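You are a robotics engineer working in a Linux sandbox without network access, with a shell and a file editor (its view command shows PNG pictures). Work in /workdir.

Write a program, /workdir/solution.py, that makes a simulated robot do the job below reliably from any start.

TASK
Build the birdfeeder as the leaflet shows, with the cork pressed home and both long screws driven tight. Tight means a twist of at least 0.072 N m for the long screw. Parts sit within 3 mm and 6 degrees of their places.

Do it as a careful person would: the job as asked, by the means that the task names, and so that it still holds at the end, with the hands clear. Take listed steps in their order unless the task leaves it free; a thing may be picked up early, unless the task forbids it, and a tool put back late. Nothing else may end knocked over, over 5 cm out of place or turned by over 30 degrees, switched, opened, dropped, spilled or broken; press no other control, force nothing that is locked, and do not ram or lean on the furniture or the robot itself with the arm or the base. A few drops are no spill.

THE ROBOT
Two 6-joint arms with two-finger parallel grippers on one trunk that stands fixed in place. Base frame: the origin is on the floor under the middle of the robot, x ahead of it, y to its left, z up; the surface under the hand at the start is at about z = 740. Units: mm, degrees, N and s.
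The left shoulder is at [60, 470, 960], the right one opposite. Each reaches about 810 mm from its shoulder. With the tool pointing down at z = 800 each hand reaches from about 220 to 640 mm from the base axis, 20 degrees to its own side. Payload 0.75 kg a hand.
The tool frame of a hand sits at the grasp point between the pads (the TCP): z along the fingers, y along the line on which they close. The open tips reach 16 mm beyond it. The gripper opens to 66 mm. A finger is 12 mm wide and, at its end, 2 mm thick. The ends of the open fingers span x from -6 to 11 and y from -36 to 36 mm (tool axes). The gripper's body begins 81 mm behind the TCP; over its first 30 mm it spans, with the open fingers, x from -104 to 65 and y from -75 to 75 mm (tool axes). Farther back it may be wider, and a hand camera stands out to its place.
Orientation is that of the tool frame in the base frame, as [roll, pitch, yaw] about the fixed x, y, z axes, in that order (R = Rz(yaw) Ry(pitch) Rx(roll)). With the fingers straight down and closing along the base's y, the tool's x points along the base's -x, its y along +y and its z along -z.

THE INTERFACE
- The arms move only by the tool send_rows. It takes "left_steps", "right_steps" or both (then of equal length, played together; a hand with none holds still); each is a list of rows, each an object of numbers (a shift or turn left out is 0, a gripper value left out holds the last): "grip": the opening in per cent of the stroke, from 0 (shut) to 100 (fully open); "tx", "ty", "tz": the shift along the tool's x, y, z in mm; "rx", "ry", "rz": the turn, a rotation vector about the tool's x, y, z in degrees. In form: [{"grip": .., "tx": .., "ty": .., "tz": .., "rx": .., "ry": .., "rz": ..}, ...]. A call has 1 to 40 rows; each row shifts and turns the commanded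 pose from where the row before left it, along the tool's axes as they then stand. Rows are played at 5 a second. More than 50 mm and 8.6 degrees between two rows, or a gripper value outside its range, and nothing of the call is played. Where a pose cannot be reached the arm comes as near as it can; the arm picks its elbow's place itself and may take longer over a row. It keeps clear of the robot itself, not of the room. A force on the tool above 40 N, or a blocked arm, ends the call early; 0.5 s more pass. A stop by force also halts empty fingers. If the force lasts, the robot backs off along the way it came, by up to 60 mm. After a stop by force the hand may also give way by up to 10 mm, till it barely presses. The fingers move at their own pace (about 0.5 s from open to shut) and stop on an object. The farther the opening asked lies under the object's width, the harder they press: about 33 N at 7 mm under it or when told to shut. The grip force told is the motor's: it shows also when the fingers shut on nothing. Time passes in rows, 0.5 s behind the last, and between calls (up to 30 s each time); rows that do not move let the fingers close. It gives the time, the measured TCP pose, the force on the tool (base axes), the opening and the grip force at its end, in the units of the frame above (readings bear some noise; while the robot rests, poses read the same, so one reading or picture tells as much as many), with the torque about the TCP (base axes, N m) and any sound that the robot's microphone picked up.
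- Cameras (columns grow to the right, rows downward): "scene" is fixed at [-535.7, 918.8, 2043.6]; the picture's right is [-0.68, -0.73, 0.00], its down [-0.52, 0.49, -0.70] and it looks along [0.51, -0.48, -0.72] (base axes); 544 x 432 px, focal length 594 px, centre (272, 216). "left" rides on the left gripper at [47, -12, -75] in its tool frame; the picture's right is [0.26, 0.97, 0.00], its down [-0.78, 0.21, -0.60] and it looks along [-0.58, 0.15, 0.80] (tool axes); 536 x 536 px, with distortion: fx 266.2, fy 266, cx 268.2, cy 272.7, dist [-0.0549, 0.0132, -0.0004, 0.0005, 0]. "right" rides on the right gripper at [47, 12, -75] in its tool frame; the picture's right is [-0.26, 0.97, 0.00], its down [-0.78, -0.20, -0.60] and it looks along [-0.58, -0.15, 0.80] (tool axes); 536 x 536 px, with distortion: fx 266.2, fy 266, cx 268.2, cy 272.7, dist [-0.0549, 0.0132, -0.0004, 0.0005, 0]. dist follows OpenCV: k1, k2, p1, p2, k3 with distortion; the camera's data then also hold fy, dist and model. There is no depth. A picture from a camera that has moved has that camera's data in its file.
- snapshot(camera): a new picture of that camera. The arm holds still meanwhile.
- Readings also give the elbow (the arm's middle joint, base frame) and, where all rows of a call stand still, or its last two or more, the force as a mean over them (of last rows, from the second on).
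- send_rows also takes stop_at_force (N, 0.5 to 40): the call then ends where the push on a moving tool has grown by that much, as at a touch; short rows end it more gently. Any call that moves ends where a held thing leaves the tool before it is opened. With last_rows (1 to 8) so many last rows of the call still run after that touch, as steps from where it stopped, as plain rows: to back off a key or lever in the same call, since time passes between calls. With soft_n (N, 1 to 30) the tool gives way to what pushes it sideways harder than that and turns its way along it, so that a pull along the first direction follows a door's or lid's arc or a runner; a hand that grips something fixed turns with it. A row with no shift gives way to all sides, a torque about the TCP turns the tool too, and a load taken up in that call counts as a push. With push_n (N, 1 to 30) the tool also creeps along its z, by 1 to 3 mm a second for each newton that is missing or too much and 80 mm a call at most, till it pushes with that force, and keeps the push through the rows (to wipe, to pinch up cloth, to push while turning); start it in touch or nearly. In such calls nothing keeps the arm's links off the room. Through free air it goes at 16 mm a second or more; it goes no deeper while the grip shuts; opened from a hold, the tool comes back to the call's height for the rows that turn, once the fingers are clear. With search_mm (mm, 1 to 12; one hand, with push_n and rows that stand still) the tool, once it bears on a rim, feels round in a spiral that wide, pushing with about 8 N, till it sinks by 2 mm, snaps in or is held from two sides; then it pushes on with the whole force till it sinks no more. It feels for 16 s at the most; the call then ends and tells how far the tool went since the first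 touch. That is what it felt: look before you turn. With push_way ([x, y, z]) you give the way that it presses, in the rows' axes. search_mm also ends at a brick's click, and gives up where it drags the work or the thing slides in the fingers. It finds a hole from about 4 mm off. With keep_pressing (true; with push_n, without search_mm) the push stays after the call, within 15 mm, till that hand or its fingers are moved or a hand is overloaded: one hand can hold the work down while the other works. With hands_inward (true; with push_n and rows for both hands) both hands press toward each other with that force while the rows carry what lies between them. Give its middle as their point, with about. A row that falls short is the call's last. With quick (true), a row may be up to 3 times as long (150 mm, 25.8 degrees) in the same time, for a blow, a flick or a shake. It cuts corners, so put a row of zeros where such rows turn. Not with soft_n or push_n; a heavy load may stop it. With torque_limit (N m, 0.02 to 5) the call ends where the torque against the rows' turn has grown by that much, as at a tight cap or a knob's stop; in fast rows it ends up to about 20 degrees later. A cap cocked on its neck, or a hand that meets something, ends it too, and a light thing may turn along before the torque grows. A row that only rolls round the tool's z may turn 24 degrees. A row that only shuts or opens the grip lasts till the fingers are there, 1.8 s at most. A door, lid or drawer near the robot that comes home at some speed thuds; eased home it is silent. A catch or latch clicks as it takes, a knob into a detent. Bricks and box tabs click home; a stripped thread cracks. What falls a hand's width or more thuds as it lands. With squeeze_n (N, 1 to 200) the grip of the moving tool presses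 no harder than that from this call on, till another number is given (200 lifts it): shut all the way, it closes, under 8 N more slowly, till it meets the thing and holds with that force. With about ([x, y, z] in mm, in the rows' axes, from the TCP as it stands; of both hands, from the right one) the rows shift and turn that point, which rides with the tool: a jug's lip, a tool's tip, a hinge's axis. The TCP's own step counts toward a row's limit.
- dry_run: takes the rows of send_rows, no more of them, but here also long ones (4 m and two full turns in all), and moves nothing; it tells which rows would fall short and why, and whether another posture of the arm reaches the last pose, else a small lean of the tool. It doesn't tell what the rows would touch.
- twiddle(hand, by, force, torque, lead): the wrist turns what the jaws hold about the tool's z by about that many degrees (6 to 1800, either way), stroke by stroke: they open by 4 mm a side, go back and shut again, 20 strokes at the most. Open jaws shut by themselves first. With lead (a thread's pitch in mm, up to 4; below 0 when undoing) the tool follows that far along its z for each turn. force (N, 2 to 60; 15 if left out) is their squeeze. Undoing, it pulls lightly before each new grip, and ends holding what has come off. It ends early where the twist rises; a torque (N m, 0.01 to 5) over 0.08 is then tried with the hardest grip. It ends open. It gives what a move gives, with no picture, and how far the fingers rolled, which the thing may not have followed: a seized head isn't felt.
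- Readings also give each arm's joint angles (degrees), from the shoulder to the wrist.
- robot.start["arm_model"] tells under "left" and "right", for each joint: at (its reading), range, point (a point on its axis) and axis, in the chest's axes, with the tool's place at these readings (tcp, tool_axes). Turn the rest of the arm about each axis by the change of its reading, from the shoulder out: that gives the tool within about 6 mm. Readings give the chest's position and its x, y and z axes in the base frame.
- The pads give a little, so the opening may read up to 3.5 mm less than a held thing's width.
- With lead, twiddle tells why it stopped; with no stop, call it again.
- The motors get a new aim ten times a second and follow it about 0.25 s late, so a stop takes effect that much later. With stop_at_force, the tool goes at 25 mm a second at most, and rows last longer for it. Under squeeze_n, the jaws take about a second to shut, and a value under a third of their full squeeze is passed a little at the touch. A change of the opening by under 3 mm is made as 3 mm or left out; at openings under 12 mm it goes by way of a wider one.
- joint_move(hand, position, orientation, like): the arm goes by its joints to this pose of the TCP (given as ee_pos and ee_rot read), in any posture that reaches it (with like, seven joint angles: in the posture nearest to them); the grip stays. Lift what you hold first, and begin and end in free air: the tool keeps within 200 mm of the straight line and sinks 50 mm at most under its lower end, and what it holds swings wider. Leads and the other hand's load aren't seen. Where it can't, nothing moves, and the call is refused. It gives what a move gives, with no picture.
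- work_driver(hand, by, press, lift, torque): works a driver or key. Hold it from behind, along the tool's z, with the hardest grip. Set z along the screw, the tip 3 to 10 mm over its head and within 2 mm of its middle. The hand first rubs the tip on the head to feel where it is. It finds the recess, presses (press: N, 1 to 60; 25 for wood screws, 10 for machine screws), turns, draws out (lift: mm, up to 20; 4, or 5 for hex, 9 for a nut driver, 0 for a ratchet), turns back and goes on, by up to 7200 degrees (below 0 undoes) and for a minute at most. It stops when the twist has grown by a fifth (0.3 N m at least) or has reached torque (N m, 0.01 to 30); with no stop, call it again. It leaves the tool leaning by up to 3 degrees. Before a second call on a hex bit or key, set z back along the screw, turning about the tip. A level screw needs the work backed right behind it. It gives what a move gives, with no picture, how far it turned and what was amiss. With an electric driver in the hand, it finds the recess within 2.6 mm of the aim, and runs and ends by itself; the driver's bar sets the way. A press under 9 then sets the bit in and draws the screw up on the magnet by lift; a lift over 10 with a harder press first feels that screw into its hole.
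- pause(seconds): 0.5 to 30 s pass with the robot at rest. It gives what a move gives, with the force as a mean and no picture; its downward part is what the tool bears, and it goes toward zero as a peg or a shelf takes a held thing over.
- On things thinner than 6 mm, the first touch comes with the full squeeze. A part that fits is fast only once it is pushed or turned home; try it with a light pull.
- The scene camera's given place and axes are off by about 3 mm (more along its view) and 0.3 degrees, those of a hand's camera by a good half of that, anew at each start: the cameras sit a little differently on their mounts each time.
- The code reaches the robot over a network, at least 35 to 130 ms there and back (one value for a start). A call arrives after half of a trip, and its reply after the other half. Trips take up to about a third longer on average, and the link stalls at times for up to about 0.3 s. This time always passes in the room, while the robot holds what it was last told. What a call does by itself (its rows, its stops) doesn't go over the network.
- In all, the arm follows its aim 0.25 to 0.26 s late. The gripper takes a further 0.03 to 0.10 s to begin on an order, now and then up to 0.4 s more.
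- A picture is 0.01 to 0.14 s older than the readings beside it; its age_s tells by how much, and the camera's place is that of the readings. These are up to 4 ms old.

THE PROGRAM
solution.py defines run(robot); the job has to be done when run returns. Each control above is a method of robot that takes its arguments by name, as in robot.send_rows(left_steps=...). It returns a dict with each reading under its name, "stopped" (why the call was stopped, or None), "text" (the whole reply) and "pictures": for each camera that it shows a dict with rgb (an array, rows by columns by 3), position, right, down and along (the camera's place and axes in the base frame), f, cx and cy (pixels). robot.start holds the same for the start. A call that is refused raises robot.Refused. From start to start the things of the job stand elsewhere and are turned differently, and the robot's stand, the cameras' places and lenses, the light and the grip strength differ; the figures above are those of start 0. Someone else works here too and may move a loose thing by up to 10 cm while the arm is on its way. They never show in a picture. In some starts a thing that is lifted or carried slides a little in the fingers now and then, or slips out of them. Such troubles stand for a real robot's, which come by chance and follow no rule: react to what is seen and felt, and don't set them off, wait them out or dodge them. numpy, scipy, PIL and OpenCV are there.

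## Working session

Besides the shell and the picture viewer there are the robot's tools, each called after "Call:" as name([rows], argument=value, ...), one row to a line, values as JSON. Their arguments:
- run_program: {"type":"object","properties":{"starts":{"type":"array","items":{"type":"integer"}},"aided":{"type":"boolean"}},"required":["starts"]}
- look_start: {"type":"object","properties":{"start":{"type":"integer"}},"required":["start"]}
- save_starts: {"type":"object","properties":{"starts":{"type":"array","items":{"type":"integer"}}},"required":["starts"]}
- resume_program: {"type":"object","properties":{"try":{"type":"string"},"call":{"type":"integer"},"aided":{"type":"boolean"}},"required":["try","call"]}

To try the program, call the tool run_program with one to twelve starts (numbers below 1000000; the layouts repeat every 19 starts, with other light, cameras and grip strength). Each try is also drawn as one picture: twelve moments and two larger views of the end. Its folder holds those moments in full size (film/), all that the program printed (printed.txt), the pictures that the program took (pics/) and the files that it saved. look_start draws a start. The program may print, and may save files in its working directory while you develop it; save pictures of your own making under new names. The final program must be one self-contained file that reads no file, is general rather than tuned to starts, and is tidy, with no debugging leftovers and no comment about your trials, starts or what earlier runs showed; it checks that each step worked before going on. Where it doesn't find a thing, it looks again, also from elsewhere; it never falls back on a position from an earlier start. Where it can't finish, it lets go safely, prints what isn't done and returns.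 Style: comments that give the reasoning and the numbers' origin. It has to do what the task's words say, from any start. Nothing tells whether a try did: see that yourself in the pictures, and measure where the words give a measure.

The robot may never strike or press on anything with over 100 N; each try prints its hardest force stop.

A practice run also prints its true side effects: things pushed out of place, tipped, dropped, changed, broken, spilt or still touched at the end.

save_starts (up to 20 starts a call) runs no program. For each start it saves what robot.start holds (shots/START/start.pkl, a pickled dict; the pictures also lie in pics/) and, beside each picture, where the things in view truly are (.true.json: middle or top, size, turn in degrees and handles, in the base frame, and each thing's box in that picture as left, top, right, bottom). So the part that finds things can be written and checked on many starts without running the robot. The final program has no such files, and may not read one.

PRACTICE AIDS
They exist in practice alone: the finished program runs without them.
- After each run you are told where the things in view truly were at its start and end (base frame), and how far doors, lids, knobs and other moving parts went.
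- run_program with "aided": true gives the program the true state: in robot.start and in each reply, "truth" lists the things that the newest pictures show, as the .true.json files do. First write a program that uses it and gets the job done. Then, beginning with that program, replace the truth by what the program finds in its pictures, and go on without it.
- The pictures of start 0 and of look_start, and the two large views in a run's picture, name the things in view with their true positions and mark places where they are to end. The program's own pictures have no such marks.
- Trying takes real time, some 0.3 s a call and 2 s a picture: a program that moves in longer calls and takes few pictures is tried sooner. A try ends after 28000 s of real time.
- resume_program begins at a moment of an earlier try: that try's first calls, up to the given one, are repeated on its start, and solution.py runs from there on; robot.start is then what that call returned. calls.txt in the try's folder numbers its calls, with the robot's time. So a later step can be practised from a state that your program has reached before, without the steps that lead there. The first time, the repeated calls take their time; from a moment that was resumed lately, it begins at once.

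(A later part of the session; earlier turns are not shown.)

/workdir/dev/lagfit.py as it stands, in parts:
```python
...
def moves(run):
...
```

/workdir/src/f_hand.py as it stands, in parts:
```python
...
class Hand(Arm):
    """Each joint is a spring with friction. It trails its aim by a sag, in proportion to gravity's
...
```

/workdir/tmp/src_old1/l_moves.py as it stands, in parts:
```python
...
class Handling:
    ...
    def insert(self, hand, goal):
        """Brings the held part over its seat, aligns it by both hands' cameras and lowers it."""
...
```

Call:
resume_program(try="015_start20", call=203, aided=true)

```text
start 20: the program ran to its end; ended at 1122 s after 281 calls; force stops 0; side effects: none; picture: runs/016_start20/film.png
truly, at the start (base frame, mm): feeder base middle [467.0, 62.0, 754.0], turned 90.0 degrees; seed wedge middle [246.0, 108.0, 756.0], turned -82.0 degrees; feeder gable middle [495.0, 433.0, 790.0], turned -121.0 degrees; clear pane middle [460.0, 265.0, 782.0], turned -90.0 degrees; feeder perch middle [261.0, 302.0, 746.0], turned -89.0 degrees; feeder gable middle [364.0, 489.0, 790.0], turned -107.0 degrees; clear pane middle [520.0, 265.0, 782.0], turned -90.0 degrees; feeder perch middle [390.0, 337.0, 746.0], turned -88.0 degrees; green feeder roof middle [312.0, -206.0, 761.0], turned -90.0 degrees; feeder hanger middle [444.0, -233.0, 771.0], turned -96.0 degrees; filler cork middle [489.0, -102.0, 752.0], turned 147.0 degrees; long screw middle [530.0, -160.0, 812.0], turned -90.0 degrees; long screw middle [530.0, -210.0, 812.0], turned -90.0 degrees; electric cross screwdriver middle [529.0, -333.0, 899.0], turned -90.0 degrees; cross screwdriver middle [530.0, -416.0, 841.0], turned -90.0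 degrees; leaflet middle [749.0, 279.0, 873.0], turned -100.0 degrees
truly, at the end (base frame, mm): feeder base middle [340.0, 38.0, 754.0], turned 90.0 degrees; feeder gable middle [340.0, 113.0, 806.0], turned -90.0 degrees; feeder perch middle [246.0, 37.0, 756.0], turned 90.0 degrees; feeder perch middle [433.0, 38.0, 756.0], turned 90.0 degrees; green feeder roof middle [341.0, 38.0, 853.0], turned 90.0 degrees; feeder hanger middle [444.0, -233.0, 771.0], turned -96.0 degrees; filler cork middle [341.0, 38.0, 874.0], turned -154.0 degrees; long screw middle [530.0, -160.0, 812.0], turned -90.0 degrees; long screw middle [530.0, -210.0, 812.0], turned -90.0 degrees; electric cross screwdriver middle [529.0, -333.0, 899.0], turned -90.0 degrees; cross screwdriver middle [530.0, -416.0, 841.0], turned -90.0 degrees
truly, parts that move: electric cross screwdriver shaft turns from 0 (shut) to 360 (open) degrees: 0 at the start, 0 to 0 on the way, 0 at the end; way bar (green end pushed in: it drives in; red: o slides from -5 (shut) to 5 (open) mm: 5 at the start, 5 to 5 on the way, 5 at the end
the roof: the roof does not lie true
the roof: the roof does not lie true
k (most recent call last):
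  File "/workdir/dev/harness.py", line 38, in run
    try: (main or (lambda j: j.run() if hasattr(j,'run') else j.build()))(job)
         ~~~~~~~~~~~~~~~~~~~~~~~~~~~~~~~~~~~~~~~~~~~~~~~~~~~~~~~~~~~~~~~~^^^^^
  File "/workdir/dev/harness.py", line 38, in <lambda>
    try: (main or (lambda j: j.run() if hasattr(j,'run') else j.build()))(job)
                                                              ~~~~~~~^^
  File "/workdir/src/m_job.py", line 314, in build
    self.press_cork()
    ~~~~~~~~~~~~~~~^^
  File "/workdir/src/m_job.py", line 230, in press_cork
    self.persist('pressing the cork', lambda: self.pressed and proud() < 0.8, step, 4)
    ~~~~~~~~~~~~^^^^^^^^^^^^^^^^^^^^^^^^^^^^^^^^^^^^^^^^^^^^^^^^^^^^^^^^^^^^^^^^^^^^^^
  File "/workdir/src/m_job.py", line 67, in persist
    raise Trouble(f'gave up on {what}')
sol.Trouble: gave up on pressing the cork

calls 484 sim 1122 real 655 cpu 21
```

```bash
cd /workdir && grep -v '  see' runs/016_start20/notes.txt | grep -v settle | cut -c1-250 | awk 'NR<=62 || NR>=118'
```

```text
203  528 ===== the pane
203  528 plan pane left cost 0.14 grasp [0. 0. 0.] goal [304.4 34.7 778.4] 90.33 0
211  554 grip pane 1.90 [-0.79 0.16 -0.73 0.24 -0.07 0.11]
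214  564 watch own 7.54 with [2.55 2.75 3.13]
218  575   off [ 2.1 1.5 97.6 0.2 0. -0.1] sd [0.31 0.16 0.18 0.1 0.2 0.13]
221  579   off [-1.8 4.8 81.9 0.3 4. -0.4] sd [0.24 0.13 0.15 0.08 0.15 0.11]
224  586   off [ 4.5 3.1 62.6 -0.1 -6.7 0.3] sd [0.28 0.18 0.15 0.12 0.18 0.15]
228  592   off [ 1.8 4.4 79.8 -0.2 -4.1 -0.9] sd [0.27 0.18 0.17 0.12 0.2 0.15]
231  599   off [-2.4 2.5 68.7 0.5 1.8 -1.1] sd [0.42 0.63 0.16 0.75 0.21 0.85]
235  605   off [-3.5 3.3 82.8 -0.8 3.9 0.8] sd [0.22 0.18 0.14 0.12 0.14 0.14]
238  612   off [ 3.6 0.8 58.1 0. -0.4 0.4] sd [0.18 0.14 0.12 0.09 0.11 0.11]
239  615   go 38.71 [ 0.82 -0.44 1.32 -0.09 0.05 0.07]
240  618   go 19.35 [ 1.47 -0.46 1.06 0.05 -0.16 -0.1 ]
241  621   go 0.00 [ 0.87 -0.11 1.92 -0.12 -0.02 0.07]
247  628 seated? pane [0.  0.48 0.03] [-0.  0.41 -0.01 0.09 0.01 0.06]
247  628 ===== the pane
247  628 plan pane left cost 0.34 grasp [0. 0. 0.] goal [376.1 35.1 778.4] 90.26 0
254  642 grip pane 1.90 [-0.42 -0.01 -1.02 -0.12 -0.11 0.12]
257  651 watch own 2.79 with [0.88 0.98 1.19]
259  651   off [ 7.1 2.5 96.9 0.5 0.2 0.1] sd [0.42 0.2 0.21 0.13 0.3 0.18]
262  656   off [-10.  2.8 84.1  0.1  3.7 -1.1] sd [0.37 1.01 0.23 1.11 0.29 1.22]
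265  663   off [ 2.  0.4 56.9 0.1 -0.1 0.3] sd [0.23 0.18 0.15 0.13 0.18 0.21]
266  666   go 37.94 [ 0.6 -0.16 -0.54 0.13 -0.09 -0.14]
267  669   go 18.97 [ 0.63 -0.64 -1.26 0.09 -0.11 -0.17]
268  671   go 0.00 [-0.66 -0.77 -0.24 0.06 0.05 0.18]
274  678 seated? pane [0.03 1.04 0.28] [-0.02 0.75 0.23 -0.21 0.03 0.24]
274  678 ===== the roof
274  678 plan roof right cost 1.38 grasp [ 0. 12. 0.] goal [339.8 35.2 831.7] -89.76 0
281  697 grip roof 43.50 [-0.89 -2.08 -2.88 0.18 -0.24 -0.01]
286  725 watch own 19.88 with [ 8.26 15.32]
290  736   off [-0.3 1.1 26.3 -0.4 -0.2 -0.1] sd [0.17 0.25 0.13 0.08 0.06 0.1 ]
291  741   go 3.50 [-0.71 1.94 -1.55 -0.16 -0.14 0.2 ]
292  743   go 3.50 [-0.49 2.33 0.  0.05 0.05 0.07]
293  745   go 3.50 [-0.38 1.55 0.1 -0.05 0.16 -0. ]
294  747   go 3.50 [-1.26 2.14 2.63 0.06 0.25 0.07]
296  747   off [-1.63 2.15 6.43 -0.09 0.16 0.03] sd [0.14 0.21 0.13 0.07 0.06 0.09]
297  750   go -2 [-1.81 1.44 4.77 0.16 0.48 -0.21]
298  752   go 3.50 [-1.05 0.66 2.21 -0.06 0.08 -0. ]
299  754   go 3.50 [-0.84 1.34 2.74 0.14 0.07 -0.04]
300  756   go 3.50 [ 0.53 0.25 -0.19 -0.07 -0.01 -0.08]
301  758   go -2 [-1.16 0.83 4.31 -0.06 0.09 0.01]
302  760   go 3.50 [-1.84 1.37 -0.24 0.06 0.29 -0.4 ]
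303  762   go 3.50 [-0.53 0.95 4.25 0.05 0.18 -0.12]
304  764   go 3.50 [-0.31 0.25 -2.04 -0.28 -0.3 -0.06]
305  766   go 3.50 [-0.59 0.83 0.9 -0.08 -0.21 -0.01]
306  769   go -2 [-2.14 1.32 4.26 0.05 0.29 -0.2 ]
307  771   go 3.50 [ 0.21 0.78 -0.19 0.02 -0.23 0.18]
308  773   go 3.50 [-0.18 0.62 0.21 -0.07 -0.11 -0.1 ]
309  775   go -2 [-1.83 0.87 2.94 -0.05 0.28 0.13]
310  777   go 3.50 [-0.08 0.7 -0.69 -0.07 -0.11 0.01]
311  779   go -2 [-1.44 1.36 3.97 0.15 0.27 -0.01]
312  781   go 3.50 [-1.34 2.08 2.87 0.24 0.07 -0.07]
313  783   go 3.50 [-1.25 1.69 2.66 0.14 0.07 -0.05]
314  785   go 3.50 [-2.51 1.99 3.29 0.16 0.37 -0.04]
315  788   go 3.50 [-2.02 1.41 2.77 0.06 0.28 -0.12]
316  790   go -2 [-2.45 1.57 3.04 -0.05 0.18 0.02]
317  792   go 3.50 [-1.06 2.06 -0.25 0.13 -0.03 -0.04]
318  794   go 3.50 [-0.26 1.09 0.73 -0.06 -0.02 0. ]
319  797   go -2 [-1.26 1.77 3.75 0.04 0.08 -0.11]
320  799   go 3.50 [-0.35 2.15 0.36 0.14 0.07 -0.03]
321  801   go 3.50 [-0.36 1.17 1.35 0.04 -0.02 -0.02]
322  803   go 3.50 [-1.43 1.67 1.97 0.05 0.18 -0.02]
378  912   go -2 [-1.16 1.42 2.65 0.02 0.11 0.01]
379  914   go 3.50 [ 0.03 1.7 -0.94 0.2 -0.11 0.06]
380  916   go 3.50 [-1.82 2.14 2.21 0.23 0.3 -0.14]
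381  917   go 3.50 [-2.01 2.21 2.6  0.23 0.29 0.15]
382  920   go 3.50 [-0.84 2.83 1.21 0.32 0.09 -0.27]
383  922   go -2 [-1.75 1.41 2.67 0.03 0.21 0.02]
384  924   go 3.50 [-1.64 2.47 -0.69 0.32 0.19 0.04]
385  926   go 3.50 [-0.48 2.03 0.79 0.21 -0.1 -0.25]
386  928   go 3.50 [-0.18 1.21 -0.13 0.11 -0.1 -0.02]
387  930   go 3.50 [-1.05 2.19 2.11 0.31 -0.01 0.02]
388  932   go -2 [-1.64 2.85 4.14 0.42 0.18 -0.07]
389  934   go 3.50 [ 0.41 1.51 2.27 0.1 -0.3  0.05]
390  937   go 3.50 [-2.52 2.48 2.84 0.33 0.29 0.03]
391  939   go 3.50 [-0.65 1.49 1.32 0.22 0.1 -0.04]
392  941   go 3.50 [-0.08 1.  1.59 0.11 -0.1 -0.03]
393  943   go -2 [-2.15 1.67 2.92 0.13 0.2 -0.01]
394  945   go 3.50 [-0.77 1.94 -1.47 0.31 -0.01 0.04]
395  947   go 3.50 [-1.94 2.25 0.55 0.33 0.19 0.04]
396  949   go 3.50 [-0.39 1.39 1.39 0.1 -0.2  0.06]
397  951   go 3.50 [-0.28 1.48 0.1  0.11 -0.1 -0.03]
398  954   go -2 [-1.95 2.24 2.97 0.33 0.29 -0.14]
399  956   go 3.50 [ 0.6  0.68 -0.51 0.  -0.19 -0. ]
400  958   go -2 [-0.09 0.85 2.72 0.11 0.01 -0. ]
402  958   off [-0.63 1.08 0.95 -0.04 -0.1 -0.04] sd [0.15 0.22 0.12 0.07 0.05 0.11]
408  964 seated? roof [0.68 0.92 0.81] [-0.57 0.79 0.69 -0.12 -0.06 0.05]
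408  964 ===== the cork
408  964 plan cork right cost 4.52 grasp [ 0. -12.  0.] goal [340.7 35.5 861.5] 60.33 0
417  986 grip cork 32.10 [-0.47 -0.17 -0.78 0.23 -0.14 0.03]
420  996 watch own 1.29 with [1.02 1.22 1.42]
422  996   off [-0.1 -2.1 35.4 0.1 -0.2 -0.2] sd [0.61 0.44 0.51 1.24 1.03 1.58]
423 1000   go 15 [-0.49 0.01 -2.03 -0.16 0.24 -0.09]
424 1002   go 15 [ 1.97 -2.9  2.48 -0.2 -0.26 -0.2 ]
425 1005   go 15 [ 1.75 0.87 1.49 -0.2 -0.37 -0.08]
426 1007   go 15 [ 0.05 -1.7  1.87 -0.17 0.14 -0.2 ]
428 1007   off [-0.19 -2.6 16.68 -0.5 -0.4 -0.21] sd [0.29 0.29 0.2 0.75 0.58 1.58]
429 1009   go 15 [ 0.77 0.11 -0.12 -0.13 -0.21 -0.13]
430 1012   go 5 [ 0.02 -0.06 -1.54 -0.11 -0.  -0.08]
436 1018 seated? cork [0.51 0.45 2.44] [-0.45 -0.51 2.3 -0.62 -0.4 -0.12]
436 1018 ===== pressing the cork
436 1018 touch left 1.57 [ 0.  0. -30.]
445 1046 press t: 1045.7
left_ee_pos: [343.3, 32.0, 902.8]
left_ee_rot: [-175.3, -1.3, -90.0]
left_force: [-0.5, -0.5, 34.4]
left_mean force: [-0.25, -1.46, 23.48]
l [-0.5, -0.5, 34.4] [ 7.15 -2.26 4.05 1.54 3.2  0.28]
449 1050 proud 1.00 [-0.55 1.12 0.58 -0.08 0.02 0.14]
449 1050 ===== pressing the cork
449 1050 touch left 1.57 [  0.  0. -150.]
457 1077 press t: 1076.7
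left_ee_pos: [342.1, 26.4, 903.3]
left_ee_rot: [176.8, -2.9, 30.1]
left_force: [-4.5, 3.7, 31.8]
left_mean force: [-0.04, -2.24, 24.03]
left [-4.5, 3.7, 31.8] [-1.27 8.03 2.56 -3.53 0.16 0.35]
461 1081 proud 0.89 [-1.64 -0.33 0.59 -0.04 0.01 0.26]
461 1081 ===== pressing the cork
461 1081 touch left 1.57 [  0.  0. -120.]
467 1094 press t: 1094.2
left_ee_pos: [339.9, 28.3, 903.1]
left_ee_rot: [177.2, -4.7, 0.5]
left_force: [-1.6, -1.3, 34.2]
left_mean force: [0.09, -2.71, 24.36]
left_ [-1.6, -1.3, 34.2] [ 3.07 9.13 2.88 -3.54 1.96 -0.13]
471 1099 proud 1.14 [ 0.22 0.64 0.57 0.02 -0.06 0.16]
471 1099 ===== pressing the cork
471 1099 touch left 1.57 [ 0.  0. -90.]
480 1117 press t: 1117.4
left_ee_pos: [341.5, 29.5, 902.7]
left_ee_rot: [-179.2, -4.2, -29.6]
left_force: [-2.3, 1.3, 32.8]
left_mean force: [-0.71, -1.36, 23.44]
le [-2.3, 1.3, 32.8] [ 6.27 5.21 2.96 -1.78 3.36 -0.07]
484 1122 proud 1.17 [0.24 0.99 0.54 0.06 0.03 0.04]
```

```bash
cd /workdir && python - <<'EOF'
exec(open('/workdir/dev/lagfit.py').read().split("if __name__")[0])
L=load('/workdir/runs/016_start20'); L0=load('/workdir/runs/015_start20')
import wrap as W
full=L0[:204]+L[1:]
load=lambda r: full
M=[m for m in moves('x') if m['h']=='right' and 290<m['i']<325]
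for m in M:
    print(m['i'],'q',np.round(m['q'],0) if m['i']==291 else '','moved',m['q']-m['q0'],'aim-q',m['cm'][-2]-m['q'],'band',m['cm'][-2]-m['cm'][-1], np.round(m['F']))
print(m['tau'],Hand.SAG*m['tau'])
for i in (429,430,431,433,436,445,446,457,484):
    n,k,r=full[i]; print(i,n,[l for l in r['text'].split('\n') if not l.startswith(('left_','right_','chest','t:'))], [(t['name'],t.get('middle')) for t in r.get('truth',[]) if 'cork' in t['name'] or 'roof' in t['name']])
EOF
```

```text
291 q [ 58.  43.  59.   9.  69. 149.] moved [-0.01  1.36  2.22  0.06 -3.59 -0.83] aim-q [ 0.45 -1.31  0.7  -0.1  -0.63  0.04] band [ 0.28  0.95  0.44 -0.11 -0.11 -0.32] [ 7. 10. -1.]
292 q  moved [-0.   -0.37  0.41 -0.09 -0.33  0.11] aim-q [ 0.45 -2.83  0.28 -0.03 -0.3   0.57] band [ 0.28 -0.95  0.43 -0.12 -0.11  0.32] [ 2.  4. -3.]
293 q  moved [ 0.01 -0.18  0.32  0.14 -0.2   0.03] aim-q [ 0.45 -2.65 -0.05 -0.08 -0.1   0.54] band [ 0.28 -0.95  0.43 -0.04 -0.11  0.32] [-0. -1. -2.]
294 q  moved [ 0.01  0.   -0.48 -0.05  0.35 -0.01] aim-q [ 0.44 -2.65  0.43 -0.11 -0.4   0.54] band [ 0.28 -0.95  0.43 -0.12 -0.06  0.32] [-2. -1. -3.]
297 q  moved [ 0.1  -0.1   0.87 -0.01 -1.05  0.28] aim-q [ 0.34 -2.28  0.14 -0.09 -0.24  0.08] band [ 0.28 -0.95  0.43 -0.12 -0.11  0.22] [ 0.  0. -1.]
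298 q  moved [ 0.02  0.06 -0.76 -0.04  1.16 -0.05] aim-q [ 0.27 -2.63 -0.42 -0.08 -0.36 -0.15] band [ 0.23 -0.95 -0.36 -0.12  0.11 -0.16] [ 0.  1. -4.]
299 q  moved [ 0.01 -0.08  0.05 -0.19 -0.07  0.08] aim-q [ 0.18 -2.55  0.31  0.1  -0.51 -0.06] band [ 0.15 -0.95  0.43 -0.12 -0.11  0.01] [-7. -9. -3.]
300 q  moved [-0.03 -0.09  0.73  0.16 -0.45 -0.08] aim-q [ 0.18 -2.26 -0.42  0.19 -0.06 -0.31] band [ 0.12 -0.76  0.43  0.12 -0.11 -0.32] [-0.  1. -2.]
301 q  moved [ 0.01  0.4  -0.53  0.06  0.05 -0.09] aim-q [ 0.29 -0.65  0.65  0.03 -0.94 -0.33] band [ 0.24  0.95  0.44 -0.02 -0.11 -0.32] [ -8. -11.  -3.]
302 q  moved [ 0.02 -0.12  0.07 -0.06 -0.24  0.43] aim-q [ 0.22 -2.73  0.04 -0.05  0.18 -0.01] band [ 0.19 -0.95  0.43 -0.12 -0.05  0.32] [ 7. 11. -1.]
303 q  moved [-0.03 -0.43 -0.11 -0.03  0.66 -0.24] aim-q [ 0.2  -2.3   0.15  0.01 -0.33 -0.41] band [ 0.13 -0.95  0.43 -0.08  0.11 -0.32] [ -7. -11.  -3.]
304 q  moved [ 0.03  0.78 -0.29  0.03  0.09 -0.02] aim-q [ 0.28 -1.18  0.45  0.03 -0.65 -0.39] band [ 0.25  0.95  0.44 -0.04 -0.11 -0.32] [-2. -4. -5.]
305 q  moved [ 0.02 -0.2  -0.19 -0.14  0.21  0.02] aim-q [ 0.14 -2.88  0.63  0.12 -0.86 -0.4 ] band [ 0.13 -0.95  0.43 -0.08 -0.11 -0.31] [-6. -8. -4.]
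306 q  moved [-0.01 -0.02  0.53  0.18 -1.02  0.02] aim-q [ 0.09 -2.57  0.63  0.19 -0.67 -0.54] band [ 0.07 -0.95  0.43  0.12 -0.11 -0.32] [-2. -2. -1.]
307 q  moved [-0.   -0.12 -0.06 -0.21  0.67 -0.27] aim-q [ 0.14 -2.74  0.16  0.12 -0.3  -0.17] band [ 0.11 -0.95  0.43 -0.12  0.11 -0.32] [ 1.  2. -2.]
308 q  moved [-0.01 -0.04  0.    0.1  -0.05  0.25] aim-q [ 0.15 -2.7   0.16  0.27 -0.47  0.22] band [ 0.12 -0.95  0.43  0.12 -0.11  0.32] [-5. -7. -4.]
309 q  moved [-0.03  0.2   0.23  0.29 -0.74 -0.41] aim-q [ 0.2  -0.83  0.47  0.   -0.56 -0.12] band [ 0.14  0.83  0.43  0.1  -0.11 -0.32] [-5. -7. -3.]
310 q  moved [ 0.01 -0.15 -0.15 -0.26  0.63  0.27] aim-q [ 0.3  -2.75  0.08  0.   -0.14  0.36] band [ 0.25 -0.95  0.43 -0.12  0.11  0.32] [-2. -2. -2.]
311 q  moved [ 0.01 -0.04  0.3   0.05 -0.71 -0.06] aim-q [ 0.25 -1.23  0.31  0.17 -0.48 -0.27] band [ 0.2   0.23  0.43  0.06 -0.11 -0.27] [-4. -6. -1.]
312 q  moved [ 0.02 -0.03 -0.83 -0.26  0.97  0.24] aim-q [ 0.2  -2.67  0.61  0.26 -0.41  0.18] band [ 0.17 -0.95  0.43 -0.07  0.11  0.32] [-1. -4. -3.]
313 q  moved [-0.01 -0.01  0.06  0.1   0.   -0.05] aim-q [ 0.14 -2.66  0.55  0.35 -0.64 -0.4 ] band [ 0.11 -0.95  0.43  0.12 -0.11 -0.32] [-4. -6. -3.]
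314 q  moved [-0.02  0.01 -0.08  0.16 -0.18 -0.08] aim-q [ 0.2  -2.67  0.64  0.19 -0.46 -0.32] band [ 0.15 -0.95  0.43  0.12 -0.11 -0.32] [ 3.  5. -1.]
315 q  moved [ 0.01 -0.02  0.13  0.02  0.02  0.09] aim-q [ 0.26 -2.64  0.51 -0.03 -0.48 -0.12] band [ 0.22 -0.95  0.43 -0.08 -0.11 -0.03] [-4. -4. -2.]
316 q  moved [-0.02  0.54  0.01  0.09 -0.39 -0.22] aim-q [ 0.24 -0.98  1.03 -0.06 -0.92 -0.29] band [ 0.17  0.95  0.43 -0.05 -0.11 -0.32] [ 2.  4. -1.]
317 q  moved [ 0.   -0.27  0.03 -0.31  0.31  0.16] aim-q [ 0.3  -2.91  0.46  0.14 -0.26  0.29] band [ 0.24 -0.95  0.43 -0.12  0.03  0.32] [-3. -2. -3.]
318 q  moved [-0.04 -0.24  0.25  0.19  0.1  -0.11] aim-q [ 0.33 -2.67  0.21  0.19 -0.5  -0.06] band [ 0.23 -0.95  0.43  0.12 -0.11 -0.14] [-1. -1. -2.]
319 q  moved [ 0.02  0.27 -0.   -0.04 -0.42  0.09] aim-q [ 0.36 -0.74  0.75  0.14 -0.9  -0.23] band [ 0.28  0.95  0.43 -0.01 -0.11 -0.11] [-0. -1.  0.]
320 q  moved [-0.05 -0.29  0.12 -0.08  0.14 -0.1 ] aim-q [ 0.41 -2.65  0.1   0.18 -0.05  0.02] band [ 0.28 -0.95  0.43 -0.01  0.06 -0.06] [ 0.  2. -1.]
321 q  moved [ 0.07 -0.04 -0.14  0.02  0.3   0.09] aim-q [ 0.34 -2.61  0.24  0.28 -0.52  0.31] band [ 0.28 -0.95  0.43  0.11 -0.11  0.32] [-6. -9. -3.]
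322 q  moved [-0.03  0.08 -0.24  0.1  -0.01 -0.05] aim-q [ 0.31 -2.69  0.48  0.15 -0.51  0.  ] band [ 0.23 -0.95  0.43  0.08 -0.11 -0.04] [-0. -0. -3.]
323 q  moved [ 0.04 -0.05 -0.1  -0.11  0.1   0.1 ] aim-q [ 0.32 -2.64  0.58  0.11 -0.6   0.11] band [ 0.28 -0.95  0.43 -0.07 -0.11  0.17] [ -7. -11.  -2.]
324 q  moved [-0.05  0.54  0.07  0.17 -0.64 -0.1 ] aim-q [ 0.26 -0.97  1.05  0.17 -0.79 -0.38] band [ 0.17  0.95  0.43  0.12 -0.11 -0.32] [6. 9. 3.]
[ 0.    8.18  3.57 -0.1   0.12  0.  ] [ 0.    1.31  0.61 -0.08  0.04  0.  ]
429 send_rows ["right joints allow a turn about the tool's z of: [170.0, -170.0]"] [('green feeder roof', None), ('filler cork', None)]
430 send_rows ["right joints allow a turn about the tool's z of: [170.0, -170.0]"] [('green feeder roof', None), ('filler cork', None)]
431 send_rows ["right joints allow a turn about the tool's z of: [170.0, -180.0]"] [('green feeder roof', None), ('filler cork', None)]
433 send_rows ["right joints allow a turn about the tool's z of: [170.0, -170.0]"] [('green feeder roof', None), ('filler cork', None)]
436 snapshot ['taken'] [('green feeder roof', None), ('filler cork', None)]
445 send_rows ["left joints allow a turn about the tool's z of: [320.0, -20.0]", 'heard: snap'] [('green feeder roof', None), ('filler cork', None)]
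446 send_rows ["left joints allow a turn about the tool's z of: [320.0, -20.0]"] [('green feeder roof', None), ('filler cork', None)]
457 send_rows ["left joints allow a turn about the tool's z of: [80.0, -260.0]"] [('green feeder roof', None), ('filler cork', None)]
484 snapshot ['taken'] [('green feeder roof', None), ('filler cork', None)]
```

```bash
cd /workdir && sed -n '/^247 .*plan/,/^266 /p' runs/016_start20/notes.txt | grep -v 'base\|gable' | cut -c1-150; python dev/ov.py 016 256,258,259,261,262,265 500; python - <<'EOF'
import sys; sys.path.insert(0,'/workdir/dev')
from wrap import *
L=load('/workdir/runs/016_start20'); r=L[445-203][2]; print({k:v for k,v in r.items() if k not in('text','truth') and not k.startswith(('left','right'))}); print(r['truth'][:1])
EOF
```

```text
247  628 plan pane left cost 0.34 grasp [0. 0. 0.] goal [376.1 35.1 778.4] 90.26 0
249  633   see l pane rack  0.63 1290 [ 0.06 -0.13 0.3 -0.04 -0.01 0.02]
249  633   see l pane  0.76 360 [-0.  0.01 0.01 -0.02 -0.  0.07]
251  636   see l pane rack  0.55 1074 [ 0.07 0.1  0.15 -0.04 -0.02 0.01]
251  636   see l pane  0.70 414 [-0.19 0.04 0.02 -0.01 -0.  0. ]
251  636   settle [-1.58 -0.17 0.15]
252  639   settle [-2.72 1.34 0.1 ]
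253  641   settle [-0.45 0.33 0.92]
254  642 grip pane 1.90 [-0.42 -0.01 -1.02 -0.12 -0.11 0.12]
256  646   see l pane  0.78 320 [ 0.13 -0.45 -0.12 -0.45 -0.13 0.11]
257  651 watch own 2.79 with [0.88 0.98 1.19]
258  651   see l pane MOVED 0.74 322 [ 6.8  0.09 -0.08 -0.01 -5.09 -0.69]
259  651   see r pane  0.34 109 [0.06 0.18 0.37 0.25 5.28 0.79]
259  651   off [ 7.1 2.5 96.9 0.5 0.2 0.1] sd [0.42 0.2 0.21 0.13 0.3 0.18]
261  656   see l pane MOVED 0.74 303 [ 8.26 -0.22 0.23 -0.21 -4.79 -0.7 ]
262  656   see r pane MOVED 0.49 154 [-15.91 -0.22  1.21 -0.09  4.78 -0.04]
262  656   off [-10.  2.8 84.1  0.1  3.7 -1.1] sd [0.37 1.01 0.23 1.11 0.29 1.22]
264  663   see l pane  0.66 270 [-0.06 0.  -0.04 0.1 -0.07 0.45]
265  663   see r pane  0.49 185 [-0.1  0.02 0.02 0.01 0.02 0.02]
265  663   off [ 2.  0.4 56.9 0.1 -0.1 0.3] sd [0.23 0.18 0.15 0.13 0.18 0.21]
266  666   go 37.94 [ 0.6 -0.16 -0.54 0.13 -0.09 -0.14]
{'stopped': None, 't': 1045.7, 'chest position': [-0.4, 0.0, 960.1], 'chest axes': [[1.0, 0.0, 0.0006], [0.0, 1.0, -0.0003], [-0.0006, 0.0003, 1.0]], 'heard': 'snap', 'pictures': {}}
[{'name': 'feeder base', 'centre': [339.0, 38.0, 754.0], 'size': [220.0, 215.0, 28.0], 'yaw': 90.0, 'tilt': 0, 'foot_top_z': [740.0, 768.0]}]Traceback (most recent call last):
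  File "/workdir/dev/ov.py", line 12, in <module>
    b=Bench(Replay(run)); ims=[]
  File "/workdir/src/h_bench.py", line 15, in __init__
    self.left, self.right = self.hands = Hand(self, 'left'), Hand(self, 'right')
                                         ~~~~^^^^^^^^^^^^^^
  File "/workdir/src/f_hand.py", line 36, in __init__
    super().__init__(bench.belief, name, bench.robot.start)
    ~~~~~~~~~~~~~~~~^^^^^^^^^^^^^^^^^^^^^^^^^^^^^^^^^^^^^^^
  File "/workdir/src/d_arm.py", line 137, in __init__
    self.mount = inv(self.reading(start)) @ given_pose(start['pictures'][name])
                                                       ~~~~~~~~~~~~~~~~~^^^^^^
KeyError: 'left'
```

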